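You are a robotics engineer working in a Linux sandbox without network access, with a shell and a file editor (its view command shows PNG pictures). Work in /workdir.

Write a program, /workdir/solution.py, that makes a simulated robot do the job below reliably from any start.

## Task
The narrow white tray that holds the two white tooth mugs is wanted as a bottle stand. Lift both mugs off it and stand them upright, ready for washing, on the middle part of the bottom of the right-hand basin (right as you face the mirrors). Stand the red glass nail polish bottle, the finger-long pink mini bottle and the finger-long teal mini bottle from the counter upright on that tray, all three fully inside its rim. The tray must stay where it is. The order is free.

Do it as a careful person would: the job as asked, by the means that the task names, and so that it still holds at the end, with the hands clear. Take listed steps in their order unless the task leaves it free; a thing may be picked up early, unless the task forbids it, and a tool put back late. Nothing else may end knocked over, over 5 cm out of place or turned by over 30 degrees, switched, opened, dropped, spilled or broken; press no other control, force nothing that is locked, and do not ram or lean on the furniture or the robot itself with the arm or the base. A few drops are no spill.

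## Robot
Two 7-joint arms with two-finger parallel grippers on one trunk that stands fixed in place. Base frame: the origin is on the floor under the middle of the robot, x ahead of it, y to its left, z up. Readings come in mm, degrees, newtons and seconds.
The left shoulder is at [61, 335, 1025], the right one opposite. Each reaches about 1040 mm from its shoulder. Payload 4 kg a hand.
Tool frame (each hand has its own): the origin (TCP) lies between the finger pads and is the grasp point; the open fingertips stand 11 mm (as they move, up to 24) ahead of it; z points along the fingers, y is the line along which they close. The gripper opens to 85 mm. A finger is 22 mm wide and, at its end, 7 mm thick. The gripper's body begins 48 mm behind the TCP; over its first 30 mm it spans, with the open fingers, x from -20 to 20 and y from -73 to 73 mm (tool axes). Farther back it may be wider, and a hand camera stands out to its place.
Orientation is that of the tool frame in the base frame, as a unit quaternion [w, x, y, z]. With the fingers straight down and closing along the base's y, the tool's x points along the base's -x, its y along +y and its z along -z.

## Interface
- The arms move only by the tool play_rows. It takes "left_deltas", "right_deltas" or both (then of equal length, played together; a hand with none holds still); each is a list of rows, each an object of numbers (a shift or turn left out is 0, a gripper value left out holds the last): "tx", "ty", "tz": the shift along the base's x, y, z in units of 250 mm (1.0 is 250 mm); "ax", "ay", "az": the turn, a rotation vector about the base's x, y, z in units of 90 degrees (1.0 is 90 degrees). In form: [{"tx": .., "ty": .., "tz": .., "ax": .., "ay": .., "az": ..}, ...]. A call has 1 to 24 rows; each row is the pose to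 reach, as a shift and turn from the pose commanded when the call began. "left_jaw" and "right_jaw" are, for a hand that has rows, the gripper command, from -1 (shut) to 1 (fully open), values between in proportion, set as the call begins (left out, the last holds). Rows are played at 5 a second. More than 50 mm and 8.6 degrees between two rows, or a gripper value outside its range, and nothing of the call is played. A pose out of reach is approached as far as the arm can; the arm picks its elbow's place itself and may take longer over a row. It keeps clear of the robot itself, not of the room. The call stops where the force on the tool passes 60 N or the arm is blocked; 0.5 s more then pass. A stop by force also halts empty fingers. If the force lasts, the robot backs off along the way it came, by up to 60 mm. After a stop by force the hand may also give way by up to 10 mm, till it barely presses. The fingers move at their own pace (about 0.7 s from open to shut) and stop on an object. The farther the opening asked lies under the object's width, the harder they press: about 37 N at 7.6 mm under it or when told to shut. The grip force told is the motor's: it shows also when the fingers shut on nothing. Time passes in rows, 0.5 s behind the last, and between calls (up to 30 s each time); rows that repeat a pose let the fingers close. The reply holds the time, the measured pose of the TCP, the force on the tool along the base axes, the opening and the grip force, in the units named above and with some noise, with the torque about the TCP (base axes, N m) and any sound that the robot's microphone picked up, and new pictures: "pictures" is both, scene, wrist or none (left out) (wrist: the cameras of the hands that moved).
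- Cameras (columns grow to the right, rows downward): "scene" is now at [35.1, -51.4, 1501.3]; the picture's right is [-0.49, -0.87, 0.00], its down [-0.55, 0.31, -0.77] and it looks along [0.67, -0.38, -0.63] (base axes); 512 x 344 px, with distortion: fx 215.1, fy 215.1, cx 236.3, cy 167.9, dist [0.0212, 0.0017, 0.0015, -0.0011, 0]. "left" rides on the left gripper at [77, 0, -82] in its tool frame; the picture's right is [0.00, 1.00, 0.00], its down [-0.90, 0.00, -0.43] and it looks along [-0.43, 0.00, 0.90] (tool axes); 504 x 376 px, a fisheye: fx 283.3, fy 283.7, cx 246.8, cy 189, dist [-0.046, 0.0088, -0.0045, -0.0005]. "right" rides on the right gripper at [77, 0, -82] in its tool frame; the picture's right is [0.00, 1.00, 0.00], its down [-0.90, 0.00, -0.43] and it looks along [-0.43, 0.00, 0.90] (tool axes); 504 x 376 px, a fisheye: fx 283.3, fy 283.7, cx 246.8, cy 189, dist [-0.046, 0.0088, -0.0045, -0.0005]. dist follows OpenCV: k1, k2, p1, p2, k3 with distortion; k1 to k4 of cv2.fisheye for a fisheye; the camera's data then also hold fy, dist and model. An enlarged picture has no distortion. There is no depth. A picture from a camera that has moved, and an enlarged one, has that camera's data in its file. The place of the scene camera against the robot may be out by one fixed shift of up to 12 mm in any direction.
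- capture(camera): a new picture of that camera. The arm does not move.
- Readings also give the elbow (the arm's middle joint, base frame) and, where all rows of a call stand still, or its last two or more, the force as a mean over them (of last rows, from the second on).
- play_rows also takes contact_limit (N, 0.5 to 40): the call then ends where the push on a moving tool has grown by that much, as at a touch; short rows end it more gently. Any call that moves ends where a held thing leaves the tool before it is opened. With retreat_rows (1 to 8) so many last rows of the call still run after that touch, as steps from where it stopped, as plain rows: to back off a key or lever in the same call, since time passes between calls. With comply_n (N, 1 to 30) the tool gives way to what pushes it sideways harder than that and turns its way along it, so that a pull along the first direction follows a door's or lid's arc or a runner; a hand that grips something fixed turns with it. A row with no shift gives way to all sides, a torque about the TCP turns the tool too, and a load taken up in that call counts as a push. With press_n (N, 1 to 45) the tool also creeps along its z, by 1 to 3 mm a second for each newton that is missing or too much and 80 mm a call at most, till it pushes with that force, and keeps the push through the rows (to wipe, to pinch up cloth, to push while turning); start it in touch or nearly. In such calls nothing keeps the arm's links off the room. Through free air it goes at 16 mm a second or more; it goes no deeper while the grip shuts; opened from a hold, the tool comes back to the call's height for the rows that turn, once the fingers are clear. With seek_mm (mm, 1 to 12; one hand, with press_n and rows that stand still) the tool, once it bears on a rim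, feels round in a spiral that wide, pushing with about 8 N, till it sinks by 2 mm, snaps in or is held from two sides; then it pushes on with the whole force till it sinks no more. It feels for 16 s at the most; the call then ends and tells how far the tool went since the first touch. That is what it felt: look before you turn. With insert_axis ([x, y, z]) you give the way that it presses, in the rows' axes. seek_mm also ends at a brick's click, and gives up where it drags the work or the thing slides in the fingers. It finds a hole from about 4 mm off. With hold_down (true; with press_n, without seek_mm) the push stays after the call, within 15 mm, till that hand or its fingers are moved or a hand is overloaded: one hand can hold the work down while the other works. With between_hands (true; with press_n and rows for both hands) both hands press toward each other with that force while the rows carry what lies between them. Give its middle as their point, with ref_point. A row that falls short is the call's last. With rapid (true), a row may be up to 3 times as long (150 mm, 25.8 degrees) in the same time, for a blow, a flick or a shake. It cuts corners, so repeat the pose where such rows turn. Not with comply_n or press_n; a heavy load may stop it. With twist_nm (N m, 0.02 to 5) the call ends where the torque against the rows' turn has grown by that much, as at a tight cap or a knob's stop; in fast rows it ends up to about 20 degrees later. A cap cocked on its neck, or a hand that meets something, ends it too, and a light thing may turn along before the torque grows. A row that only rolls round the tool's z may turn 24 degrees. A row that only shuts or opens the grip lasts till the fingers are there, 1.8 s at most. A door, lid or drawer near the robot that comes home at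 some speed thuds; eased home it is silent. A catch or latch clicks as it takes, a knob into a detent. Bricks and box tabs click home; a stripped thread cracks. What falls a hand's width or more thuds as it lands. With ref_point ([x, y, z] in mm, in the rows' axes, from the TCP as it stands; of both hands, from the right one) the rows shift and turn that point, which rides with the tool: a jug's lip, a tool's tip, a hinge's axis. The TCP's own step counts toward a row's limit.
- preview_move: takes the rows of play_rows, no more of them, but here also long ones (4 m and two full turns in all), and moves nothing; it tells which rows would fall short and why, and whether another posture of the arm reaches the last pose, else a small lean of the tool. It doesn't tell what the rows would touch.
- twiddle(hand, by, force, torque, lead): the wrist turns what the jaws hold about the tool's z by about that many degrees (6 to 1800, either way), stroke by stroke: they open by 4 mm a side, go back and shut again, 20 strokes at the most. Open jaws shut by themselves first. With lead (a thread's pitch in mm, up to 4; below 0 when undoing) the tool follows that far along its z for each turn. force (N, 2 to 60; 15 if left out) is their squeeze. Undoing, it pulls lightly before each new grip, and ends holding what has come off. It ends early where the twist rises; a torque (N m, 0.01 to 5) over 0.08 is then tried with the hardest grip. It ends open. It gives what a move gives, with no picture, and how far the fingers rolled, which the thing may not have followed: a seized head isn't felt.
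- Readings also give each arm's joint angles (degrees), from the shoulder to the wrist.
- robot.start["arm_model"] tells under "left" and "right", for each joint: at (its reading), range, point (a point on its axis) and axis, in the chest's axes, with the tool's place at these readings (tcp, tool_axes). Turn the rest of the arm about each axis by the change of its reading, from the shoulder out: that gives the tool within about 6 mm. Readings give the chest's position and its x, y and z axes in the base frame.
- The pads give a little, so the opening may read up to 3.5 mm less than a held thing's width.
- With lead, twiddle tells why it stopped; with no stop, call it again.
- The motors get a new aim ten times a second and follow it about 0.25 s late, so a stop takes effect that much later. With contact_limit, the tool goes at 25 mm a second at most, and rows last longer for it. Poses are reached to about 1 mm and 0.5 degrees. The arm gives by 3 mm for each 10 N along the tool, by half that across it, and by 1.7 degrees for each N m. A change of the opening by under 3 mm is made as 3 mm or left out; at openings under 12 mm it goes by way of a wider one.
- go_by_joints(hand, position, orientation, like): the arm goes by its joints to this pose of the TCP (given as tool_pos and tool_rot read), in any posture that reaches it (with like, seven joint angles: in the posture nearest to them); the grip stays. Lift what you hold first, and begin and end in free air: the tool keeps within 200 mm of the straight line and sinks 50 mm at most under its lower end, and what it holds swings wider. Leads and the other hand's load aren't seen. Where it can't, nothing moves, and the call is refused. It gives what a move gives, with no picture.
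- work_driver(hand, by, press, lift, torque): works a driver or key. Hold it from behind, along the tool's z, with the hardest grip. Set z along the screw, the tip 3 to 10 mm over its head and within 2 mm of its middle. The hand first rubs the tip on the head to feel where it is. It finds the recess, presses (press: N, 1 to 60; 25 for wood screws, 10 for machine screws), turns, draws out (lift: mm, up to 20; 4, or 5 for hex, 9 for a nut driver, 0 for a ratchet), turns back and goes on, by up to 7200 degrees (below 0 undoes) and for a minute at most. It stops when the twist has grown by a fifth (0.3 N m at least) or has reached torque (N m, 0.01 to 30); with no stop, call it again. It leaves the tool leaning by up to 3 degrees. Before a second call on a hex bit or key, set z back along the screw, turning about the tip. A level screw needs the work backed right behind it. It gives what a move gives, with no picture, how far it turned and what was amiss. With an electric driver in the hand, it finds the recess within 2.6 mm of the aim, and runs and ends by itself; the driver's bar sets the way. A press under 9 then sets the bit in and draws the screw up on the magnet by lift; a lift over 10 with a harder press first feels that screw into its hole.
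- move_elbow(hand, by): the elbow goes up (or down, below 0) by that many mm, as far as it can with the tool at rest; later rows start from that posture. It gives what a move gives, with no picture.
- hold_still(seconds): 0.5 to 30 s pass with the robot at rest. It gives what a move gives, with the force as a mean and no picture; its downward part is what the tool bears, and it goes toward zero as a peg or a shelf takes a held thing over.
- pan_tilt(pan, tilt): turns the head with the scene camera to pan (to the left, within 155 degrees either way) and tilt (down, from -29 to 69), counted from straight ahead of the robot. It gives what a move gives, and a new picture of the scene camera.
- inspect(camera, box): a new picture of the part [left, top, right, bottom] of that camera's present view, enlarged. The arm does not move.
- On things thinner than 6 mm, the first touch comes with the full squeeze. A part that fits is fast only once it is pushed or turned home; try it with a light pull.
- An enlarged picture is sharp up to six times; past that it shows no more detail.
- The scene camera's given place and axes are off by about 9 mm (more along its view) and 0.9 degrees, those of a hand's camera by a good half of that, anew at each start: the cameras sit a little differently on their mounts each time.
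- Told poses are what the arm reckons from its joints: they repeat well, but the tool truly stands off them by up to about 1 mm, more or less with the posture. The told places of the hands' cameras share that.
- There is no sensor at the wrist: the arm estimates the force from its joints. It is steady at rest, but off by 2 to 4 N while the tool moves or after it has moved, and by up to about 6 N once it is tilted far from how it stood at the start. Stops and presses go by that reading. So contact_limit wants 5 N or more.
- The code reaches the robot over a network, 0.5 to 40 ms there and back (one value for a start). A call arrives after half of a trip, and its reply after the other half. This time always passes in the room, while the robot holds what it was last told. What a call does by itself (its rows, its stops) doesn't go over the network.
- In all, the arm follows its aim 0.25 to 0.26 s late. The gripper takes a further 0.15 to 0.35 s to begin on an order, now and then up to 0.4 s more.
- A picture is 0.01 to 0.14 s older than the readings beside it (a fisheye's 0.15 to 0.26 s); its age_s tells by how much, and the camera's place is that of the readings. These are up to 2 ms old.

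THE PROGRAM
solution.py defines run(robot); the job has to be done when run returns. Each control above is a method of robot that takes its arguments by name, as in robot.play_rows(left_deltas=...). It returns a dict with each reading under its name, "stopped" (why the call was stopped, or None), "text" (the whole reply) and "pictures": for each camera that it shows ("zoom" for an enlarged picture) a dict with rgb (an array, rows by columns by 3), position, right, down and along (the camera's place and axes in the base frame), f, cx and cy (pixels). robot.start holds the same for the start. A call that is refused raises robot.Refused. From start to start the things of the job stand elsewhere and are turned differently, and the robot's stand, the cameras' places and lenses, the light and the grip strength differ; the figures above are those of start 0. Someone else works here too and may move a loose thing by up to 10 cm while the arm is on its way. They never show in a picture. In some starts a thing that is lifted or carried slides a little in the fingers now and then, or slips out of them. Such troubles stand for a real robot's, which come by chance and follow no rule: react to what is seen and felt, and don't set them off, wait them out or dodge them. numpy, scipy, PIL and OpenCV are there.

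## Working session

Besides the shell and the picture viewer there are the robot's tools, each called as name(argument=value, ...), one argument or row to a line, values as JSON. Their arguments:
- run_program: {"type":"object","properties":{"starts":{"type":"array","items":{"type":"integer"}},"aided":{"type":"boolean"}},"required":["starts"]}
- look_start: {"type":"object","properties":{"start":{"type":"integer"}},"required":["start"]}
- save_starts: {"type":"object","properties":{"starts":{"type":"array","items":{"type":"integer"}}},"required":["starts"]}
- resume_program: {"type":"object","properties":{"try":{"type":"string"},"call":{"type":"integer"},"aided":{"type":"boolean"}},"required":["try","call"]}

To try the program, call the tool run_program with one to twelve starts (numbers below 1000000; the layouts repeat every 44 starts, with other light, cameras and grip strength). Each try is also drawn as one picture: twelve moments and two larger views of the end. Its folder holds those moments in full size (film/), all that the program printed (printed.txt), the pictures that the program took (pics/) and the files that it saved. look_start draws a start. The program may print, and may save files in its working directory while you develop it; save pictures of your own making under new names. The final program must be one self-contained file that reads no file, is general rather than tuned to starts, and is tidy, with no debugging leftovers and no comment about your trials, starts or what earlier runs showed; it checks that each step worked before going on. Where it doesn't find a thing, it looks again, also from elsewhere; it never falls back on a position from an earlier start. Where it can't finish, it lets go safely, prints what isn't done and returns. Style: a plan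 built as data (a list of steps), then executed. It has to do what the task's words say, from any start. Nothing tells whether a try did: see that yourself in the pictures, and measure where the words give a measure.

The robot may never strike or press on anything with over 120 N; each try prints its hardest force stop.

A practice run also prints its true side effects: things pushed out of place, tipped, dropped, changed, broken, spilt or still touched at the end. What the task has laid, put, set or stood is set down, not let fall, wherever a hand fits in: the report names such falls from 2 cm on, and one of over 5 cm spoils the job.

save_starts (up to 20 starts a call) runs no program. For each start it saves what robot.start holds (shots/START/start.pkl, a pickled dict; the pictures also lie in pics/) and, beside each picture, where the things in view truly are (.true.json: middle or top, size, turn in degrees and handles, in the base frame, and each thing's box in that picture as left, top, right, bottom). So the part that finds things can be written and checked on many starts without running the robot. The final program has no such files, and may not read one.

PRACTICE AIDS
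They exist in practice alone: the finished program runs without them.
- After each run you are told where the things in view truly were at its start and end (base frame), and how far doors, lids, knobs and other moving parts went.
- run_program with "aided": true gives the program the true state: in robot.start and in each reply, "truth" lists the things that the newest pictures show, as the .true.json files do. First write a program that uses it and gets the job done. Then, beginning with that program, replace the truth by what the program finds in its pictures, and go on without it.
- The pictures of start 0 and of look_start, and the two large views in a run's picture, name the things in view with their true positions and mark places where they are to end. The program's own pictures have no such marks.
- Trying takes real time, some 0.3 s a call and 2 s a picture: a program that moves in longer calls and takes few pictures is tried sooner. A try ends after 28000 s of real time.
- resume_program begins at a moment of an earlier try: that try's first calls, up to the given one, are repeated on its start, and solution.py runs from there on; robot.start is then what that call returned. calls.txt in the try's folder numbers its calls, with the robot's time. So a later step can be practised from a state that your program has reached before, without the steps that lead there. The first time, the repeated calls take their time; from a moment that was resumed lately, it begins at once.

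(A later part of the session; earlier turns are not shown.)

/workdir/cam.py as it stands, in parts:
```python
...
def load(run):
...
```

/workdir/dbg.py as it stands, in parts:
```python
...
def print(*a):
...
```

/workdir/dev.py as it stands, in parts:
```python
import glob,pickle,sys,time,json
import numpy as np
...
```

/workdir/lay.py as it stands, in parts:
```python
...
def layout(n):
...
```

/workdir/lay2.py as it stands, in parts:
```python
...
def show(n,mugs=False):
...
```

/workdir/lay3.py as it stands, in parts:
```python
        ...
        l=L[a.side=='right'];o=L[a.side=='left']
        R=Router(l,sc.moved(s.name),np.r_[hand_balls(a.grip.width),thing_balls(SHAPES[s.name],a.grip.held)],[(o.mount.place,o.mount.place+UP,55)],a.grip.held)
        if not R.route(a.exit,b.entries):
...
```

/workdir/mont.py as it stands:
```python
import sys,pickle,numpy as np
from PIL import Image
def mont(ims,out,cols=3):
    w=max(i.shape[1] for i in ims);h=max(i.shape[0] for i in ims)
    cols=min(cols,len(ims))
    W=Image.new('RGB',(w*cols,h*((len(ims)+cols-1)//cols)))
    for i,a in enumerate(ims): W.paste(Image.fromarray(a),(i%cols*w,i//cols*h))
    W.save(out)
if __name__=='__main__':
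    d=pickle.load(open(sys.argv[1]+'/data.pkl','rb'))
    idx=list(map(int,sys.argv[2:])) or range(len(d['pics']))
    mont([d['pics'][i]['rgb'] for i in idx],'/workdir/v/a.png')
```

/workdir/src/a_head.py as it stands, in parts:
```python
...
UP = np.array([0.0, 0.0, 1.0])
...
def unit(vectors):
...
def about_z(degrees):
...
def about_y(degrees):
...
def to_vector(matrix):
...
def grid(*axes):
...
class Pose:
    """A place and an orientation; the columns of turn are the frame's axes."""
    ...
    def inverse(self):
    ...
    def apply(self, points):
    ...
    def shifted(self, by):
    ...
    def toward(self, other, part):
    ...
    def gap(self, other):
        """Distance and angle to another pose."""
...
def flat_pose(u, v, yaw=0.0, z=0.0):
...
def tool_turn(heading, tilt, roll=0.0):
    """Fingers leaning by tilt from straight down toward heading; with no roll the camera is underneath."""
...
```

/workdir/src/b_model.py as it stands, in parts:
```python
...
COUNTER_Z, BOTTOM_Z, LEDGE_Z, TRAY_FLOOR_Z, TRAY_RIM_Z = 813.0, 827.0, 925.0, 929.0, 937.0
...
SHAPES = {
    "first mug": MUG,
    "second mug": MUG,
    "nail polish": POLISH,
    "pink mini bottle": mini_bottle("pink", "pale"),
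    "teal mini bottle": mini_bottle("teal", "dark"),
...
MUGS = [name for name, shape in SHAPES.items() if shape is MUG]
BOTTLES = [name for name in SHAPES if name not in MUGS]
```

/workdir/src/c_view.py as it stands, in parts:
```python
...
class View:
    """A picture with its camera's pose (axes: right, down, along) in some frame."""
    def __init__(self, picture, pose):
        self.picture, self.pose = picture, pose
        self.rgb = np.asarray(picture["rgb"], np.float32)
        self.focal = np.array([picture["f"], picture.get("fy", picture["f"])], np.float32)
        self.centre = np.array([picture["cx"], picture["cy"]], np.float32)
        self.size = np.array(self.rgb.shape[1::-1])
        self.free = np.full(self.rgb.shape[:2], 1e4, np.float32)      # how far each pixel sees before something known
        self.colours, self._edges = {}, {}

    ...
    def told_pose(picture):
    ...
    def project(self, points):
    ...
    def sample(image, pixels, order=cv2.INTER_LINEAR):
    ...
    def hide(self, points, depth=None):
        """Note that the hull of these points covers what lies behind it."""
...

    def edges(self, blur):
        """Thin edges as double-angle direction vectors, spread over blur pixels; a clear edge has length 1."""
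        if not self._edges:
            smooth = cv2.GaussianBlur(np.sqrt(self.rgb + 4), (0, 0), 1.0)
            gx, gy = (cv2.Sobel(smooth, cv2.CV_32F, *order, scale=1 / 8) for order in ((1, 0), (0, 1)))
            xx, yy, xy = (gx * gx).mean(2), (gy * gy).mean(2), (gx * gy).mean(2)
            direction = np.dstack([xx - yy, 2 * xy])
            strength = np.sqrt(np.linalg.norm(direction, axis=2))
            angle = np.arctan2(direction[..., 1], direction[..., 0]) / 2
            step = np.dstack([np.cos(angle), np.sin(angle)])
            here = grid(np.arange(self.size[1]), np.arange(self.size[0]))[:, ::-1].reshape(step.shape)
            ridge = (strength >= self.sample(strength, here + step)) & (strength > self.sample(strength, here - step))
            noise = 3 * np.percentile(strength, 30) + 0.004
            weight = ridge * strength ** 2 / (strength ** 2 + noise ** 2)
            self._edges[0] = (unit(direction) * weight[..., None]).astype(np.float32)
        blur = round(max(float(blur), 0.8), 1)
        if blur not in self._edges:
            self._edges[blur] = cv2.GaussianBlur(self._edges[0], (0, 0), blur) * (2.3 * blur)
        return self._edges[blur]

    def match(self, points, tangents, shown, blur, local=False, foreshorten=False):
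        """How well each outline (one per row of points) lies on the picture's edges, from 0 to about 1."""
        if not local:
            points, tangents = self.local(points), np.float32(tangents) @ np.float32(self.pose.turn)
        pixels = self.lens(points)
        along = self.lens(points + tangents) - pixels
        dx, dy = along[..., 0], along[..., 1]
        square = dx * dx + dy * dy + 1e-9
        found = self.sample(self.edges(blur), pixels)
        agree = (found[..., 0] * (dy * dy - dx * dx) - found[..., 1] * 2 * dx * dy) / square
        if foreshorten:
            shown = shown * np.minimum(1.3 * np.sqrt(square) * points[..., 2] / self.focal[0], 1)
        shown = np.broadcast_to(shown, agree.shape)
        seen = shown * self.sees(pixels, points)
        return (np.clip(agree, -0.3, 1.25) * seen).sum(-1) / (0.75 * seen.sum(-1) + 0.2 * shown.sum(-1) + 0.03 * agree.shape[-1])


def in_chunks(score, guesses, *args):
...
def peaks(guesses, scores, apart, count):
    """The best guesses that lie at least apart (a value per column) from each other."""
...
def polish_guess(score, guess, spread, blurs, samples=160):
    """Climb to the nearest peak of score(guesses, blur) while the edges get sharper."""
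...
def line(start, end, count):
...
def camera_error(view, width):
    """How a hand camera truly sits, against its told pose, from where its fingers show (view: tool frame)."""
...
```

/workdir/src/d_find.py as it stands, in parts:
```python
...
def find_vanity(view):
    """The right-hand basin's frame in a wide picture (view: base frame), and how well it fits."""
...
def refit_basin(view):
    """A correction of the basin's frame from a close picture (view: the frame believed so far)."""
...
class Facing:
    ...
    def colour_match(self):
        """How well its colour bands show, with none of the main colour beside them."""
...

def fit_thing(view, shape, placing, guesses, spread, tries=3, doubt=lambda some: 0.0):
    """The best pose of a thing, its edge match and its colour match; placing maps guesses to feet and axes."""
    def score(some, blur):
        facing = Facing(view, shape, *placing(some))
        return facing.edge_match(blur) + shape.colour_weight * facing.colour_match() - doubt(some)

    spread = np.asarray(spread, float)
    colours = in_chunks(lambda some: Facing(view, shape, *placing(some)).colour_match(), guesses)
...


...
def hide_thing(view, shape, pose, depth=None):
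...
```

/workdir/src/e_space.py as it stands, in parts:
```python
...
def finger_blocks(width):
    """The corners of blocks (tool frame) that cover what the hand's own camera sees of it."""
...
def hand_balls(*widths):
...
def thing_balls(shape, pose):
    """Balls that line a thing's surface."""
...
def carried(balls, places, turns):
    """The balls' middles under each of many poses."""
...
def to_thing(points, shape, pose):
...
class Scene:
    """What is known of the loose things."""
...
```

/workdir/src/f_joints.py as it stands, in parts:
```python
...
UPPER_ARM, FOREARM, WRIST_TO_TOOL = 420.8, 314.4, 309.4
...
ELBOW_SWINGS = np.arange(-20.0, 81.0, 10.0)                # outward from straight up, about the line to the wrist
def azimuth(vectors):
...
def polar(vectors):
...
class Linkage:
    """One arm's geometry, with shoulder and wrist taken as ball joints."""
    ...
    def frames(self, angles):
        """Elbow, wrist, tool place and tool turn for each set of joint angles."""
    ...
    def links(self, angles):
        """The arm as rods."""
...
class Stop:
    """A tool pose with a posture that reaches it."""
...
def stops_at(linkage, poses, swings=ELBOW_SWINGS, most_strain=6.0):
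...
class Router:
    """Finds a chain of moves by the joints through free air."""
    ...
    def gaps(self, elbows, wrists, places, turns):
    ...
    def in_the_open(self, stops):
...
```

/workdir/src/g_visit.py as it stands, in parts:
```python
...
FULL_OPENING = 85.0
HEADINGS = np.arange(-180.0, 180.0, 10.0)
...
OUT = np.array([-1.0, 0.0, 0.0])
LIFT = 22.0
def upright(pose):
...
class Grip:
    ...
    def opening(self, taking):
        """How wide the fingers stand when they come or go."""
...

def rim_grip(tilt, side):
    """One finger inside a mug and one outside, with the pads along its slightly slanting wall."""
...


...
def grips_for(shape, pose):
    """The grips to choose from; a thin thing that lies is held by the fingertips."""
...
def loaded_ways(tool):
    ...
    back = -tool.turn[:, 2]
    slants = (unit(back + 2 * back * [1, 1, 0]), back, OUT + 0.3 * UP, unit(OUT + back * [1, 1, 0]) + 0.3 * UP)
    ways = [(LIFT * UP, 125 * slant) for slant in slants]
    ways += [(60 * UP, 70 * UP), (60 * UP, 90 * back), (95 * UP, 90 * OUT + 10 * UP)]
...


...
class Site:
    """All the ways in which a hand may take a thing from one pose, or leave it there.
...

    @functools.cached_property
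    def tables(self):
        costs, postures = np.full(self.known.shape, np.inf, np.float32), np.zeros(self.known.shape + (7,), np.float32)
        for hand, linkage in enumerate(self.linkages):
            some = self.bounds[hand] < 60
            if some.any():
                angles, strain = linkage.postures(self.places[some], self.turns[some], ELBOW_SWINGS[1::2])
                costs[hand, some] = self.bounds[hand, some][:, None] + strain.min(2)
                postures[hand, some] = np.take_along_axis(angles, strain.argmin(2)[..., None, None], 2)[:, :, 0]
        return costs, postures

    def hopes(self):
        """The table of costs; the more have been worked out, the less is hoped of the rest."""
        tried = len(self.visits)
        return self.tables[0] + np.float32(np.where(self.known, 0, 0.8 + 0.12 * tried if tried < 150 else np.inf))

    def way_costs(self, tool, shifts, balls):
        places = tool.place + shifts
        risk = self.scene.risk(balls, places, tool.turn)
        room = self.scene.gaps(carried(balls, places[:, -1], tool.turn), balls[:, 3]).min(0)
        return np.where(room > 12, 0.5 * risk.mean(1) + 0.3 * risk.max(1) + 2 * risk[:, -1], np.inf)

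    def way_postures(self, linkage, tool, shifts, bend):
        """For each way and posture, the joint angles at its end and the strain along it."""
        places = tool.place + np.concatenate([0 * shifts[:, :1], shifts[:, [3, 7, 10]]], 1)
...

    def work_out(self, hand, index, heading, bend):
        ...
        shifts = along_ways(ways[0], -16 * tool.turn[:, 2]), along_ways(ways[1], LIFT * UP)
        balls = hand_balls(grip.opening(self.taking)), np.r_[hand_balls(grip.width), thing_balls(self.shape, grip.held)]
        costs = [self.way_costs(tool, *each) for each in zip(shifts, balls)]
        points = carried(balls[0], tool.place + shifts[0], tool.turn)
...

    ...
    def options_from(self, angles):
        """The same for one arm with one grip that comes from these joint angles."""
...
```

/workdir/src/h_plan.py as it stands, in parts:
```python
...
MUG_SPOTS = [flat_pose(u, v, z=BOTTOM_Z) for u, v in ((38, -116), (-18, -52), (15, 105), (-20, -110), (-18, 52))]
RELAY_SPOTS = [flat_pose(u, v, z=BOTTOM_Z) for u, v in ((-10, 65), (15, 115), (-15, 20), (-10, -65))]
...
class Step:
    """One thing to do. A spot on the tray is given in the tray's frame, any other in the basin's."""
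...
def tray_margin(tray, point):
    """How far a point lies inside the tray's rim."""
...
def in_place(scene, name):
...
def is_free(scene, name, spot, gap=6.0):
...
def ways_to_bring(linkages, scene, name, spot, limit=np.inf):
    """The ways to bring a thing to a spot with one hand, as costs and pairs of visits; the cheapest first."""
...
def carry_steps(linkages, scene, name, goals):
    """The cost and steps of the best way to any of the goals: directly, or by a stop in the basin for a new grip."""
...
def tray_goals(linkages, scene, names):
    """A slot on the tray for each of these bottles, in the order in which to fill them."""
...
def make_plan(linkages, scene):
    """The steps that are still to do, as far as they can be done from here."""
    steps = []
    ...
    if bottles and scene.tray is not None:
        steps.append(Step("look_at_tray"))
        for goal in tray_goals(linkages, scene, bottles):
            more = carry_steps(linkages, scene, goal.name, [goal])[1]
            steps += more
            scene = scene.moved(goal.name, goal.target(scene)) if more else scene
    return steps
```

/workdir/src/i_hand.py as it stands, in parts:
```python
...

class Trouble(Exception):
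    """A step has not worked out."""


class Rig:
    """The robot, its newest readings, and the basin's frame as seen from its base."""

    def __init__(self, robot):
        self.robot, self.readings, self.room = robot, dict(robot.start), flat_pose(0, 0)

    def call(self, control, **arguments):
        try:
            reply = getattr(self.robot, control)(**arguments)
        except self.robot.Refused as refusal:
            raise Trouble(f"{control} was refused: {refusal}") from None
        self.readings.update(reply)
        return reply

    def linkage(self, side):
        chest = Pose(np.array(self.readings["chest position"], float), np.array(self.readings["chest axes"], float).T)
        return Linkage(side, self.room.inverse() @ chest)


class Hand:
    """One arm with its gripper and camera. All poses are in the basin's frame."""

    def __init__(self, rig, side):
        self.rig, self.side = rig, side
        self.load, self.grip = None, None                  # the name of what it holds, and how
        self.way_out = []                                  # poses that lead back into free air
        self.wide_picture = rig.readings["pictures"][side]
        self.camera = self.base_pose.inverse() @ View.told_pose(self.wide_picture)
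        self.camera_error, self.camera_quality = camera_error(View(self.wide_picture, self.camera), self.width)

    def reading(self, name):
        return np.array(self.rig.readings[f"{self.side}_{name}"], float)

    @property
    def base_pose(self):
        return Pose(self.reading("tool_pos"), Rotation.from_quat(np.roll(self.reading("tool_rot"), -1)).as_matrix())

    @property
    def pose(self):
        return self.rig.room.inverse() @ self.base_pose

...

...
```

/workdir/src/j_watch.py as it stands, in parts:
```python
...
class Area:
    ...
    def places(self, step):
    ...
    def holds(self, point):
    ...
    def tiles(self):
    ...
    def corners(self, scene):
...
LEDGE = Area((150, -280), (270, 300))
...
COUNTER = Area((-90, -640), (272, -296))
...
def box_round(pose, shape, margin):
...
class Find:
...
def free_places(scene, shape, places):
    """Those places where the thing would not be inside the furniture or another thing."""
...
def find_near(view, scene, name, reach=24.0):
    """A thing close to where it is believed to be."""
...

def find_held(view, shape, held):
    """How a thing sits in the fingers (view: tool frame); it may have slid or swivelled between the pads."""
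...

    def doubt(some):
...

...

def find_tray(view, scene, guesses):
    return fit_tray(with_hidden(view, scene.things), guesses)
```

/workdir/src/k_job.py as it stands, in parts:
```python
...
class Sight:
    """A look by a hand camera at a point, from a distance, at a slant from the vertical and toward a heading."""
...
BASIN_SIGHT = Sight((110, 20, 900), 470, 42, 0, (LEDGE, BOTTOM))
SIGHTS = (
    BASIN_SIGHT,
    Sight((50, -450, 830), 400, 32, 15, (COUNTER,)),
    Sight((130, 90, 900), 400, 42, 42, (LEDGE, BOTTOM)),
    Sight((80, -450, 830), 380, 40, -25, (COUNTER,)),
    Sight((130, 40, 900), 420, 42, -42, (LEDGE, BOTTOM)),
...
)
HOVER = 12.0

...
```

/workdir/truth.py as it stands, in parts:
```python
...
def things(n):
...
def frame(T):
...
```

```bash
cd /workdir && cat > t9.py <<'EOF'
from lay import *
sc,L=layout(18);name='teal mini bottle';p=sc.things[name];print({k:v.place.round() for k,v in sc.things.items()})
for l in L: print(l.mount.place,np.linalg.norm(l.mount.place-p.place-[0,0,55]))
g=grips_for(SHAPES[name],p);S=Site(L,sc,name,p,g,True)
for i,gr in enumerate(g):
    z=gr.held.inverse().turn[:,2]
    wr=S.places[i]-WRIST_TO_TOOL*S.turns[i,...,2]
    risk=S.scene.risk(hand_balls(gr.width,gr.opening(True)),S.places[i],S.turns[i])
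    gp=S.scene.gaps(carried(b:=hand_balls(gr.width,gr.opening(True)),S.places[i],S.turns[i]),b[:,3]).min(0)
    out=[]
    for l in L:
        sp=np.linalg.norm(wr-l.mount.place,axis=1);ok=sp<731
        out.append(f'gap {gp[ok].max():.1f} h{HEADINGS[ok][gp[ok].argmax()]:.0f}' if ok.any() else '-')
        out.append(f'span {sp[gp>1].min():.0f} h{HEADINGS[gp>1][sp[gp>1].argmin()]:.0f}' if (gp>1).any() else '-')
    print(i,f'{gr.surcharge} t{polar(-z):.0f}',out,S.tables[0][:,i].min())
for s in (18,62): 
    if os.path.exists(f'shots/{s}'): print(s,[ (t['name'],t['centre']) for t in truth.things(s) if 'shampoo' in t['name']])
EOF
sed -i 's/^import glob,/import os,glob,/' dev.py; python t9.py
```

```text
{'nail polish': array([ 112., -479.,  813.]), 'pink mini bottle': array([ -21., -508.,  813.]), 'teal mini bottle': array([ 107., -310.,  813.]), 'first mug': array([174., 188., 929.]), 'second mug': array([221., 140., 929.])}
[-386.08  206.48 1025.  ] 731.2325211586257
[-852.77 -260.22 1025.  ] 974.2592057558398
0 0.0 t0 ['gap 0.7 h-90', '-', '-', '-'] inf
1 0.0 t15 ['gap -11.6 h-90', 'span 787 h90', '-', 'span 979 h90'] inf
2 0.0 t15 ['gap -11.6 h90', 'span 787 h-90', '-', 'span 979 h-90'] inf
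3 0.0 t30 ['gap -18.9 h-80', '-', '-', '-'] inf
4 0.0 t30 ['gap -18.2 h80', '-', '-', '-'] inf
5 0.0 t38 ['gap -22.7 h-80', '-', '-', '-'] inf
6 0.0 t38 ['gap -21.2 h80', '-', '-', '-'] inf
7 0.0 t46 ['gap -22.3 h30', '-', '-', '-'] inf
8 0.0 t46 ['gap -22.3 h-150', '-', '-', '-'] inf
9 0.0 t54 ['gap -20.7 h30', '-', 'gap -30.0 h0', '-'] inf
10 0.0 t54 ['gap -20.7 h-150', '-', 'gap -30.0 h-180', '-'] inf
11 0.0 t62 ['gap -19.4 h30', '-', 'gap -25.8 h20', '-'] inf
12 9.0 t8 ['gap 5.4 h-90', 'span 707 h-80', '-', 'span 973 h-80'] 10.348499
13 9.0 t8 ['gap 5.4 h90', 'span 707 h100', '-', 'span 973 h100'] 10.348499
14 9.0 t20 ['gap -1.9 h-90', 'span 804 h80', '-', 'span 971 h80'] inf
15 9.0 t20 ['gap -1.9 h90', 'span 804 h-100', '-', 'span 971 h-100'] inf
18 [('mini shampoo bottle', [774.0, 314.0, 859.0])]
```

View /workdir/shots/18/pics/000_scene.png

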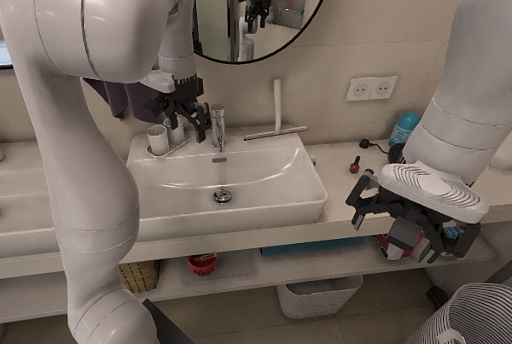

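```bash
cd /workdir && python - <<'EOF'
p='src/g_visit.py';s=open(p).read()
s=s.replace('''    slants = (unit(back + 2 * back * [1, 1, 0]), back, OUT + 0.3 * UP, unit(OUT + back * [1, 1, 0]) + 0.3 * UP)
''','''    slants = [unit(back + 2 * back * [1, 1, 0]), back, unit(OUT + back * [1, 1, 0]) + 0.3 * UP]
    slants += [about_z(aside) @ OUT + 0.4 * UP for aside in (-12, 12)]
''')
s=s.replace('''        balls = hand_balls(grip.opening(self.taking)), np.r_[hand_balls(grip.width), thing_balls(self.shape, grip.held)]
''','''        balls = hand_balls(grip.opening(self.taking)), loaded_balls(self.shape, grip)
''')
s=s.replace('''def rim_grip(''','''def loaded_balls(shape, grip):
    """The hand with its load; the load counts as a little slimmer, since it may start out close to something."""
    return np.r_[hand_balls(grip.width), thing_balls(shape, grip.held) - np.float32([0, 0, 0, 3])]


def rim_grip(''')
open(p,'w').write(s)
EOF
sed -i 's/np.r_\[hand_balls(a.grip.width),thing_balls(SHAPES\[s.name\],a.grip.held)\]/loaded_balls(SHAPES[s.name],a.grip)/' lay2.py lay3.py
export OMP_NUM_THREADS=1 OPENBLAS_NUM_THREADS=1; python lay2.py 18 21 33 13
```

```text
18 8s  s Lrt27:6>2/2 | f Lrt27:3>3/1 | p-47,9 Lt38:1>1/2 | n0,-9 Lt46:1>7/2 | t47,9s24 Lt8:14>12/3
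21 6s  f Lt30:3>1/2 | s Lt38:2>4/2 | n-47,-9 Rt46:2>3/2 | p0,0 Rt54:2>3/2 | trly Rt15:14>0/2 | t47,9s25 Lt30:1>2/1
33 8s  f Lt46:6>1/2 | s Lt54:5>5/2 | n0,9 Lt54:4>4/2 | prly Lt8:12>5/2 | p-47,-9 Lt54:1>10/1 | t47,-9 Lt46:1>3/2
13 18s  f Rrt36:10>2/2 | s Rt46:8>5/2 | p-47,9 Rt46:4>13/3 | t0,-9 Rt54:1>12/2 | n47,9 Rt54:3>10/3
```

```bash
cd /workdir && python - <<'EOF'
p='src/c_view.py';s=open(p).read()
old=s[s.index("    def edges(self, blur):"):s.index("    def match(")]
new='''    @functools.cached_property
    def thin_edges(self):
        """The picture's edges as double-angle direction vectors; a clear edge has length 1."""
        smooth = cv2.GaussianBlur(np.sqrt(self.rgb + 4), (0, 0), 1.0)
        gx, gy = (cv2.Sobel(smooth, cv2.CV_32F, *order, scale=1 / 8) for order in ((1, 0), (0, 1)))
        xx, yy, xy = (gx * gx).mean(2), (gy * gy).mean(2), (gx * gy).mean(2)
        direction = np.dstack([xx - yy, 2 * xy])
        strength = np.sqrt(np.linalg.norm(direction, axis=2))
        angle = np.arctan2(direction[..., 1], direction[..., 0]) / 2
        step = np.dstack([np.cos(angle), np.sin(angle)])
        here = grid(np.arange(self.size[1]), np.arange(self.size[0]))[:, ::-1].reshape(step.shape)
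        ridge = (strength >= self.sample(strength, here + step)) & (strength > self.sample(strength, here - step))
        noise = 3 * np.percentile(strength, 30) + 0.004
        weight = ridge * strength ** 2 / (strength ** 2 + noise ** 2)
        return (unit(direction) * weight[..., None]).astype(np.float32)

    def edges(self, blur):
        """The same, spread over so many pixels."""
        blur = round(max(float(blur), 0.8), 1)
        if blur not in self.spread_edges:
            self.spread_edges[blur] = cv2.GaussianBlur(self.thin_edges, (0, 0), blur) * (2.3 * blur)
        return self.spread_edges[blur]

'''
s=s.replace(old,new).replace("self.colours, self._edges = {}, {}","self.colours, self.spread_edges = {}, {}")
open(p,'w').write(s)

p='src/d_find.py';s=open(p).read()
s=s.replace(", tries=3, doubt=lambda some: 0.0):",", tries=3):").replace(" * facing.colour_match() - doubt(some)"," * facing.colour_match()")
open(p,'w').write(s)

p='src/i_hand.py';s=open(p).read()
s=s[:s.index("class Trouble(")]+'''class Trouble(Exception):
    """A step has not worked out."""


class NoWay(Trouble):
    """A move could not be made, and nothing has moved."""


class Rig:
    """The robot, its newest readings, and the basin's frame as seen from its base."""

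    def __init__(self, robot):
        self.robot, self.readings, self.room = robot, dict(robot.start), flat_pose(0, 0)

    def call(self, control, **arguments):
        try:
            reply = getattr(self.robot, control)(**arguments)
        except self.robot.Refused as refusal:
            raise NoWay(f"{control} was refused: {refusal}") from None
        self.readings.update(reply)
        return reply


class Imprint:
    """The edges that a thing showed the hand's camera when it was gripped, as points on it (tool frame)."""

    def __init__(self, view, shape, held):
        self.held = held
        strength = np.linalg.norm(view.thin_edges, axis=2)
        rows, columns = np.nonzero(strength > 0.6)
        rays = np.c_[(np.c_[columns, rows] - view.centre) / view.focal, np.ones(len(rows))] @ view.pose.turn.T
        depths = np.arange(36.0, 200.0, 2.0)
        gaps = to_thing(view.pose.place + rays[:, None] * depths[:, None], shape, held)
        least = gaps.min(1)
        depth = depths[(gaps < np.maximum(least, 0)[:, None] + 0.5).argmax(1)]
        fingers = cv2.erode(view.free, np.ones((17, 17)))[rows, columns]
        on_it = np.flatnonzero(np.where(fingers > 1000, least < 2, (least < 0.3) & (depth < fingers - 10)))
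        on_it = on_it[::1 + len(on_it) // 400]
        across = np.arctan2(*view.thin_edges[rows, columns][on_it].T[::-1]) / 2
        self.points = view.pose.place + rays[on_it] * depth[on_it, None]
        self.tangents = np.c_[-np.sin(across), np.cos(across), 0 * across] @ view.pose.turn.T

    def scores(self, view, slides, blur):
        """How well the picture fits each slide of (x, z, swivel) between the pads."""
        turns = np.swapaxes(about_y(slides[:, 2]), 1, 2)
        return view.match(self.points @ turns + slides[:, None, [0, 0, 1]] * [1, 0, 1], self.tangents @ turns, 1.0, blur)

    def follow(self, view):
        """The thing's pose in a later picture, and how well it fits."""
        if len(self.points) < 30:
            return self.held, 0.0

        def score(slides, blur):
            return self.scores(view, slides, blur) - 0.01 * np.log1p(np.square(slides).sum(1))

        steps = np.arange(-21, 21.1, 1.5)
        guesses = grid(steps, steps, np.arange(-30, 31, 3))
        starts = [np.zeros(3)] + peaks(guesses, in_chunks(score, guesses, 4.0), [4, 4, 6], 4)
        fits = [polish_guess(score, start, [1, 1, 1.5], (4.0, 2.5, 1.5), 80) for start in starts]
        (x, z, swivel), quality = max(fits, key=lambda fit: fit[1])
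        return Pose(np.array([x, 0, z]), about_y(swivel)) @ self.held, quality


@dataclass
class Load:
    """What a hand holds, and where it came from."""
    name: str
    grip: Grip
    origin: Pose
    imprint: Imprint = None

    @property
    def shape(self):
        return SHAPES[self.name]


class Hand:
    """One arm with its gripper and camera. All poses are in the basin's frame."""

    def __init__(self, rig, side):
        self.rig, self.side, self.load, self.parked = rig, side, None, False
        self.way_out = []                                  # poses that lead back into free air
        self.wide_picture = rig.readings["pictures"][side]
        self.camera = self.base_pose.inverse() @ View.told_pose(self.wide_picture)
        self.camera_error, self.camera_quality = camera_error(View(self.wide_picture, self.camera), self.width)

    def reading(self, name):
        return np.array(self.rig.readings[f"{self.side}_{name}"], float)

    @property
    def base_pose(self):
        return Pose(self.reading("tool_pos"), Rotation.from_quat(np.roll(self.reading("tool_rot"), -1)).as_matrix())

    @property
    def pose(self):
        return self.rig.room.inverse() @ self.base_pose

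    @property
    def angles(self):
        return self.reading("joint angles")

    @property
    def width(self):
        return float(self.reading("gripper_width"))

    @property
    def linkage(self):
        place, axes = (np.array(self.rig.readings[f"chest {name}"], float) for name in ("position", "axes"))
        return Linkage(self.side, self.rig.room.inverse() @ Pose(place, axes.T))

    # ---- moving

    def move(self, control, **arguments):
        """Make a call that moves, and see that the load is still there; returns why it was stopped, or None."""
        stopped = self.rig.call(control, **arguments)["stopped"]
        if stopped and self.load:
            self.rig.call("hold_still", seconds=1.0)
        if self.load and self.width < 0.3 * self.load.grip.width:
            name, self.load = self.load.name, None
            raise Trouble(f"the {name} has slipped out of the fingers")
        return stopped

    def settle(self):
        self.move("hold_still", seconds=0.5)

    def play(self, shifts_and_turns, **options):
        rows = [dict(zip(("tx", "ty", "tz", "ax", "ay", "az"), np.r_[shift / 250, turn / 90].tolist()))
                for shift, turn in shifts_and_turns]
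        return self.move("play_rows", **{f"{self.side}_deltas": rows}, **options)

    def glide(self, pose, stride=25.0, **options):
        """Go straight to a pose; returns what kept the hand from getting there, or None."""
        start, (distance, angle) = self.pose, self.pose.gap(pose)
        count = int(np.ceil(max(distance / stride, angle / 6, 1)))
        path = [self.rig.room @ start.toward(pose, (i + 1) / count) for i in range(count)]
        for first in range(0, count, 24):
            start = self.base_pose
            if stopped := self.play([(each.place - start.place, to_vector(each.turn @ start.turn.T))
                                     for each in path[first:first + 24]], **options):
                return stopped
        short = self.base_pose.place - path[-1].place
        if np.linalg.norm(short) < 2.5:
            return None
        self.play([(np.clip(short, -25, 25), 0 * short)])  # ease off, so that the next rows count from here
        return f"it was held back by {np.linalg.norm(short):.0f} mm"

    def go(self, pose, **options):
        """As glide, but it has to get there."""
        hindrance = self.glide(pose, **options)
        distance, angle = self.pose.gap(pose)
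        if distance > 4 or angle > 3:
            raise Trouble(f"the {self.side} hand fell short: {hindrance}")

    def set_opening(self, width):
        jaw = float(np.clip(2 * width / FULL_OPENING - 1, -1, 1))
        self.play([(0 * UP, 0 * UP)] * 4, **{f"{self.side}_jaw": jaw})

    def back_out(self):
        while self.way_out:
            self.glide(self.way_out[0])
            self.way_out.pop(0)

    def swing(self, stop, splits=2):
        """Go to a stop by the joints; if that is refused, in shorter legs and at last in a straight line."""
        target = self.rig.room @ stop.pose
        try:
            stopped = self.move("go_by_joints", hand=self.side, position=target.place.tolist(),
                                orientation=np.roll(Rotation.from_matrix(target.turn).as_quat(), 1).tolist(),
                                like=stop.angles.tolist())
        except NoWay:
            if not splits:
                return self.go(stop.pose)
            angles = (self.angles + stop.angles) / 2
            for part in (Stop(Pose(*self.linkage.frames(angles)[2:]), angles), stop):
                self.swing(part, splits - 1)
            return None
        if stopped:
            raise Trouble(f"the {self.side} arm was stopped on its way: {stopped}")
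        return None

    def travel(self, goals, scene, other):
        """Go through free air to the handiest of these stops."""
        self.back_out()
        balls = loaded_balls(self.load.shape, self.load.grip) if self.load else hand_balls(self.width)
        router = Router(self.linkage, scene, balls, other.linkage.links(other.angles), self.load and self.load.grip.held)
        route = router.route(Stop(self.pose, self.angles), goals) if goals else None
        if route is None:
            raise NoWay(f"there is no free way for the {self.side} arm")
        self.parked = False
        for stop in route:
            if np.abs(stop.angles - self.angles).max() < 12 and self.pose.gap(stop.pose)[0] < 60:
                self.go(stop.pose)
            else:
                self.swing(stop)

    # ---- looking

    def look(self, points=None):
        """A picture of the part of the view that holds these points (or all of it), with the fingers blanked out."""
        if points is None:
            picture = self.rig.call("capture", camera=self.side)["pictures"][self.side]
        else:
            wide = View(self.wide_picture, self.pose @ self.camera @ self.camera_error)
            pixels = wide.project(points)
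            low, high = np.clip(pixels.min(0), 0, wide.size - 60), np.clip(pixels.max(0), 60, wide.size)
            reply = self.rig.call("inspect", camera=self.side, box=np.r_[low, high].round().tolist())
            picture = reply["pictures"]["zoom"]
        view = View(picture, self.rig.room.inverse() @ View.told_pose(picture) @ self.camera_error)
        for block in finger_blocks(self.width):
            view.hide(self.pose.apply(block))
        return view

    def look_at_load(self):
        """A picture of the load, in the tool's frame."""
        self.settle()
        held = self.load.imprint.held if self.load.imprint else self.load.grip.held
        view = self.look(box_round(self.pose @ held, self.load.shape, 14))
        view.pose = self.pose.inverse() @ view.pose
        return view

    def follow_load(self):
        """See how the load sits in the fingers by now; returns whether it has shifted much."""
        before = self.load.grip.held
        held, quality = self.load.imprint.follow(self.look_at_load())
        distance, angle = before.gap(held)
        if quality > 0.3 and (distance > 1.5 or angle > 1.5):
            self.load.grip = replace(self.load.grip, held=held)
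            return distance > 7 or angle > 6
        return False


'''
open(p,'w').write(s)

p='src/j_watch.py';s=open(p).read()
s=s[:s.index("def find_held(")]+s[s.index("def find_tray("):]
open(p,'w').write(s)

p='src/k_job.py';s=open(p).read()
s=s[:s.index("HOVER = 12.0")]+'''CAREFUL_PUSH, LIGHT_TOUCH = 14.0, 6.0                      # N


class Job:
    """The robot at work. Each kind of step of the plan is a method of the same name."""

    def __init__(self, robot):
        self.rig = Rig(robot)
        self.hands = {side: Hand(self.rig, side) for side in ("left", "right")}
        self.scene = Scene()

    @property
    def linkages(self):
        return [hand.linkage for hand in self.hands.values()]

    def other(self, hand):
        return next(each for each in self.hands.values() if each is not hand)

    # ---- getting about

    def park(self, hand):
        if not hand.parked:
            linkage = hand.linkage
            poses = [Pose(linkage.mount.place + about_z(heading) @ [380, 0, 125], tool_turn(heading + spin, 0))
                     for heading in linkage.outward * np.array([50, 65, 80]) for spin in (0, 90, 180, 270)]
            hand.travel(stops_at(linkage, poses, ELBOW_SWINGS[::2]), self.scene, self.other(hand))
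            hand.parked = True

    def travel(self, hand, goals):
        self.park(self.other(hand))
        hand.travel(goals, self.scene, self.other(hand))

    def go_to_see(self, sight):
        """Bring a hand's camera to a sight; a hand that is at work already is asked first."""
        options = []
        for hand in self.hands.values():
            router = Router(hand.linkage, self.scene, hand_balls(FULL_OPENING), [])
            if stops := router.in_the_open(sight.stops(hand.linkage)):
                effort = min(stop.strain for stop in stops) + hand.pose.gap(stops[0].pose)[0] / 400
                options.append((effort + 2 * hand.parked, hand.side, stops))
        for _, side, stops in sorted(options):
            hand = self.hands[side]
            try:
                self.travel(hand, stops)
            except NoWay:
                continue
            if hand.width < FULL_OPENING - 2:
                hand.set_opening(FULL_OPENING)
            hand.settle()
            return hand
        return None

    # ---- looking

    def find_basin(self):
        picture, (pan, tilt) = self.rig.readings["pictures"]["scene"], self.rig.readings["head pan, tilt"]
        fits = []
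        for more_pan, more_tilt in ((0, -12), (25, -8), (-25, -8), (55, -8), (-55, -8), (0, 0)):
            fits.append(find_vanity(View(picture, View.told_pose(picture))))
            if fits[-1][1] > 0.33:
                break
            picture = self.rig.call("pan_tilt", pan=pan + more_pan, tilt=tilt + more_tilt)["pictures"]["scene"]
        self.rig.room = max(fits, key=lambda fit: fit[1])[0]
        for heading in (0, 25, -25):
            if hand := self.go_to_see(replace(BASIN_SIGHT, heading=heading)):
                correction, quality = refit_basin(hand.look())
                if quality > 0.25:
                    self.rig.room = self.rig.room @ correction
                    return
        raise Trouble("the basin was not found")

    def search(self, hand, area, names, seen, lying):
        """Look over an area and add to seen whichever of these things show there."""
        views = [(tile, hand.look(tile.corners(seen))) for tile in area.tiles()]
        for name in names:
            shape, finds = SHAPES[name], []
            for tile, view in views:
                for finder, step in [(find_standing, 4.0)] + [(find_lying, 7.0)] * lying:
                    places = free_places(seen, shape, tile.places(step))
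                    finds += [finder(view, seen, shape, places, step)] if len(places) else []
            finds = [find for find in finds if find.score > 1 and len(free_places(seen, shape, find.middle[None]))]
            if finds:
                seen.things[name] = max(finds, key=lambda find: find.score).pose
                for _, view in views:
                    hide_thing(view, shape, seen.things[name], depth=0)
        if area is LEDGE and seen.tray is None:
            seen.tray = search_tray(views, seen)

    def expected(self, name, area):
        alike = [pose for other, pose in self.scene.things.items() if SHAPES[other] is SHAPES[name]]
        return any(area.holds(pose.place) for pose in alike) if alike else area is (LEDGE if name in MUGS else COUNTER)

    def survey(self):
        """Find all things anew, from more sides and in more places as long as one is missing."""
        seen = replace(self.scene, things={})
        for rank, sight in enumerate(SIGHTS[:2] + SIGHTS):
            def wanted(area):
                return [name for name in SHAPES if name not in seen.things and (rank >= 2 or self.expected(name, area))]

            def worth_a_look(area):
                return wanted(area) or (seen.tray is None and area is LEDGE)

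            if any(map(worth_a_look, sight.areas)) and (hand := self.go_to_see(sight)):
                for area in filter(worth_a_look, sight.areas):
                    self.search(hand, area, wanted(area), seen, lying=rank >= 2)
        self.scene = seen
        if seen.tray is not None and any(LEDGE.holds(seen.things[name].place) for name in BOTTLES if name in seen.things):
            self.look_at_tray()

    def confirm(self, hand, name):
        """Check that a thing is about where it should be, and note its exact pose."""
        hand.settle()
        view = hand.look(box_round(self.scene.things[name], SHAPES[name], 30))
        find = find_near(view, self.scene, name)
        if find.score < 0.85:
            raise Trouble(f"the {name} isn't where it was expected")
        self.scene.things[name] = find.pose

    def look_at_tray(self, _step=None):
        """Measure the tray, and what stands on it, from close by."""
        for heading in (0, 35, -35):
            if not (hand := self.go_to_see(Sight(tuple(self.scene.tray.place), 290, 38, heading))):
                continue
            view = hand.look(self.scene.tray.apply(grid([-95, 95], [-60, 60], [0, 70])))
            on_it = [name for name, pose in self.scene.things.items() if tray_margin(self.scene.tray, pose.place) > -30]
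            for name in on_it:
                if (find := find_near(view, self.scene, name, 12.0)).score > 0.85:
                    self.scene.things[name] = find.pose
            near = np.arange(-20, 21, 2.5)
            guess = np.r_[self.scene.tray.place[:2], azimuth(self.scene.tray.turn[:, 0])]
            tray, quality = find_tray(view, self.scene, guess + grid(near, near, np.arange(-24, 25, 4)))
            if quality > 0.35:
                self.scene.tray = tray
                return
        self.scene.tray = None
        raise Trouble("the tray isn't where it was expected")

    # ---- taking

    def go_to_take(self, name, spot):
        """Go to where the best of the ways to bring a thing to a spot begins; returns its first visit."""
        for _, take, leave in itertools.islice(ways_to_bring(self.linkages, self.scene, name, spot), 12):
            hand, balls = self.hands[take.side], loaded_balls(SHAPES[name], take.grip)
            if Router(hand.linkage, self.scene.moved(name), balls, [], take.grip.held).route(take.exit, leave.entries):
                try:
                    self.travel(hand, take.entries)
                    return take
                except NoWay:
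                    continue
        raise Trouble(f"no hand can bring the {name} to its place")

    def approach(self, name, visit):
        """Bring the open fingers round a thing, looking on the way; returns False if it stands too far off for that."""
        hand, planned = self.hands[visit.side], self.scene.things[name]
        hand.set_opening(visit.grip.opening(taking=True))
        for leg in (visit.empty_way[0], 0 * UP):
            self.confirm(hand, name)
            moved = self.scene.things[name].place - planned.place
            if np.linalg.norm(moved) > 7:
                return False
            hand.way_out.insert(0, hand.pose)
            hand.go(visit.tool.shifted(moved + leg), contact_limit=CAREFUL_PUSH)
        return True

    def take(self, step):
        name = step.name
        for _ in range(3):
            visit = self.go_to_take(name, step.target(self.scene))
            self.scene.failures.append(visit.tool)
            if self.approach(name, visit):
                break
            self.scene.failures.pop()
        else:
            raise Trouble(f"the {name} can't be got at")
        hand, grip = self.hands[visit.side], visit.grip
        hand.set_opening(0)
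        if abs(hand.width + 1.5 - grip.width) > 4 + 0.1 * grip.width or hand.width < 0.3 * grip.width:
            hand.set_opening(grip.opening(taking=True))
            raise Trouble(f"the fingers did not shut on the {name}")
        self.scene.failures.pop()
        self.scene = self.scene.moved(name)
        hand.load = Load(name, grip, hand.pose @ grip.held)
        hand.load.imprint = Imprint(hand.look_at_load(), hand.load.shape, grip.held)
        hand.way_out = [hand.pose.shifted(shift) for shift in visit.loaded_way]
        hand.back_out()

    # ---- leaving

    def go_to_leave(self, hand, spot):
        """Carry the load to just over a spot, watching how it sits; returns the visit and the pose it is to rest in."""
        hand.follow_load()
        for _ in range(4):
            site = Site([hand.linkage], self.scene, hand.load.name, spot, [hand.load.grip], False)
            for visit in itertools.islice(site.options_from(hand.angles), 8):
                try:
                    self.travel(hand, visit.entries)
                    break
                except NoWay:
                    continue
            else:
                raise Trouble(f"the {hand.load.name} can't be set down there as it is held")
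            resting = visit.tool @ visit.grip.held
            if hand.follow_load():
                continue
            for leg in (visit.loaded_way[0], LIFT * UP):
                hand.way_out.insert(0, hand.pose)
                hand.go((resting @ hand.load.grip.held.inverse()).shifted(leg), contact_limit=CAREFUL_PUSH)
            if not hand.follow_load():
                return visit, resting
            hand.back_out()
        raise Trouble(f"the {hand.load.name} keeps sliding in the fingers")

    def put_down(self, hand, spot, most_early=LIFT):
        """Lower the load till it is felt to stand, no more than so many mm early; then let go and look."""
        visit, resting = self.go_to_leave(hand, spot)
        name, grip = hand.load.name, hand.load.grip
        tool = resting @ grip.held.inverse()
        hand.way_out.insert(0, tool.shifted(LIFT * UP))
        hand.go(tool.shifted(LIFT * UP), contact_limit=CAREFUL_PUSH)
        for depth in (7, 16):
            if hand.glide(tool.shifted(-depth * UP), stride=2.5, contact_limit=LIGHT_TOUCH):
                break
        early = hand.pose.place[2] - tool.place[2]
        if early > most_early:
            raise Trouble(f"the {name} met something {early:.0f} mm above its place")
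        hand.load, self.scene = None, self.scene.moved(name, spot)
        hand.way_out = [hand.pose.shifted(shift) for shift in visit.empty_way]
        hand.set_opening(grip.opening(taking=False))
        hand.back_out()
        self.confirm(hand, name)

    def leave(self, step):
        hand = next(hand for hand in self.hands.values() if hand.load)
        self.put_down(hand, step.target(self.scene), 6.5 if step.on_tray else LIFT)

    def empty_the_hands(self):
        """Set down whatever is held, in the basin or where it came from, and get the hands into free air."""
        for hand in self.hands.values():
            spots = RELAY_SPOTS + MUG_SPOTS + [hand.load.origin] if hand.load else []
            for spot in spots:
                try:
                    hand.back_out()
                    if hand.load and is_free(self.scene, hand.load.name, spot):
                        self.put_down(hand, spot)
                except Trouble as trouble:
                    print(trouble)
            if hand.load:
                above, opening = hand.pose, hand.load.grip.opening(taking=False)
                hand.glide(above.shifted((COUNTER_Z - above.place[2]) * UP), stride=5.0, contact_limit=LIGHT_TOUCH)
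                hand.load, hand.way_out = None, [above]
                hand.set_opening(opening)
            hand.back_out()


def attempt(action):
    """Do something and tell what got in the way; returns whether nothing did."""
    try:
        action()
        return True
    except Trouble as trouble:
        print(trouble)
        return False


def run(robot):
    job = Job(robot)
    if attempt(job.find_basin):
        for _ in range(8):
            if attempt(job.survey):
                plan = make_plan(job.linkages, job.scene)
                if not plan:
                    break
                all(attempt(functools.partial(getattr(job, step.action), step)) for step in plan)
            attempt(job.empty_the_hands)
        for hand in job.hands.values():
            attempt(functools.partial(job.park, hand))
    undone = [name for name in SHAPES if not in_place(job.scene, name)]
    print("Not in place: " + ", ".join(undone) if undone else "Everything is in place.")
'''
open(p,'w').write(s)

p='src/j_watch.py';s=open(p).read()
s=s.replace('''    @property
    def score(self):''','''    @property
    def middle(self):
        return self.pose.apply(UP * self.shape.height / 2)[:2]

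    @property
    def score(self):''')
s=s.rstrip('\n')+'''


def search_tray(views, scene):
    """The tray anywhere on the ledge, but under the things there if there are several; None if it doesn't show."""
    on_ledge = [pose.place for pose in scene.things.values() if LEDGE.holds(pose.place) and upright(pose)]
    yaws, fits = np.arange(-90, 90, 6), [(None, 0.25)]
    for tile, view in views:
        places = tile.places(4.0)
        if len(on_ledge) > 1:
            places = places[np.linalg.norm(places - np.mean(on_ledge, 0)[:2], axis=1) < 30]
        if len(places):
            fits.append(find_tray(view, scene, np.c_[np.repeat(places, len(yaws), 0), np.tile(yaws, len(places))]))
    return max(fits, key=lambda fit: fit[1])[0]


'''
open(p,'w').write(s)

p='src/h_plan.py';s=open(p).read()
s=s.replace('''        steps.append(Step("look_at_tray"))
        for goal in tray_goals(linkages, scene, bottles):
            more = carry_steps(linkages, scene, goal.name, [goal])[1]
            steps += more
            scene = scene.moved(goal.name, goal.target(scene)) if more else scene
''','''        for goal in tray_goals(linkages, scene, bottles):
            if more := carry_steps(linkages, scene, goal.name, [goal])[1]:
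                steps += [Step("look_at_tray")] + more
                scene = scene.moved(goal.name, goal.target(scene))
''')
open(p,'w').write(s)
EOF
python - <<'EOF'
import pickle
st=pickle.load(open('/workdir/shots/0/start.pkl','rb'));print(st.keys())
import json;print(json.dumps(json.load(open('/workdir/shots/0/pics/000_scene.true.json')))[:1500])
EOF
```

```text
dict_keys(['stopped', 'text', 'clock', 'left_tool_pos', 'left_tool_rot', 'left_ft_force', 'left_torque', 'left_gripper_width', 'left_gripper_force', 'left_joint angles', 'left_elbow', 'right_tool_pos', 'right_tool_rot', 'right_ft_force', 'right_torque', 'right_gripper_width', 'right_gripper_force', 'right_joint angles', 'right_elbow', 'chest position', 'chest axes', 'head pan, tilt', 'pictures', 'arm_model'])
{"time_s": 0.0, "things": [{"name": "tooth mug", "centre": [835.0, -82.0, 967.0], "size": [60.0, 57.0, 75.0], "yaw": 118.0, "tilt": 0, "foot_top_z": [929.0, 1004.0], "box": [138, 150, 157, 173]}, {"name": "far basin", "top": [662.0, -165.0, 827.0], "size": [150.0, 300.0], "yaw": -180.0}, {"name": "tooth mug", "centre": [894.0, -51.0, 967.0], "size": [60.0, 57.0, 75.0], "yaw": 118.0, "tilt": 0, "foot_top_z": [929.0, 1004.0], "box": [127, 146, 143, 167]}, {"name": "nail polish", "centre": [799.0, -535.0, 848.0], "size": [28.0, 28.0, 70.0], "yaw": 161.0, "tilt": 0, "foot_top_z": [813.0, 883.0], "box": [242, 151, 248, 164]}, {"name": "mug tray", "centre": [865.0, -66.0, 931.0], "size": [78.0, 150.0, 12.0], "yaw": 118.0, "tilt": 0, "foot_top_z": [925.0, 937.0], "box": [128, 161, 162, 176]}, {"name": "mini body lotion bottle", "centre": [679.0, -569.0, 859.0], "size": [30.0, 30.0, 92.0], "yaw": 87.0, "tilt": 0, "foot_top_z": [813.0, 905.0], "box": [260, 157, 267, 175]}, {"name": "mini shampoo bottle", "centre":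 [590.0, -561.0, 859.0], "size": [30.0, 30.0, 92.0], "yaw": -130.0, "tilt": 0, "foot_top_z": [813.0, 905.0], "box": [270, 167, 278, 186]}]}
```

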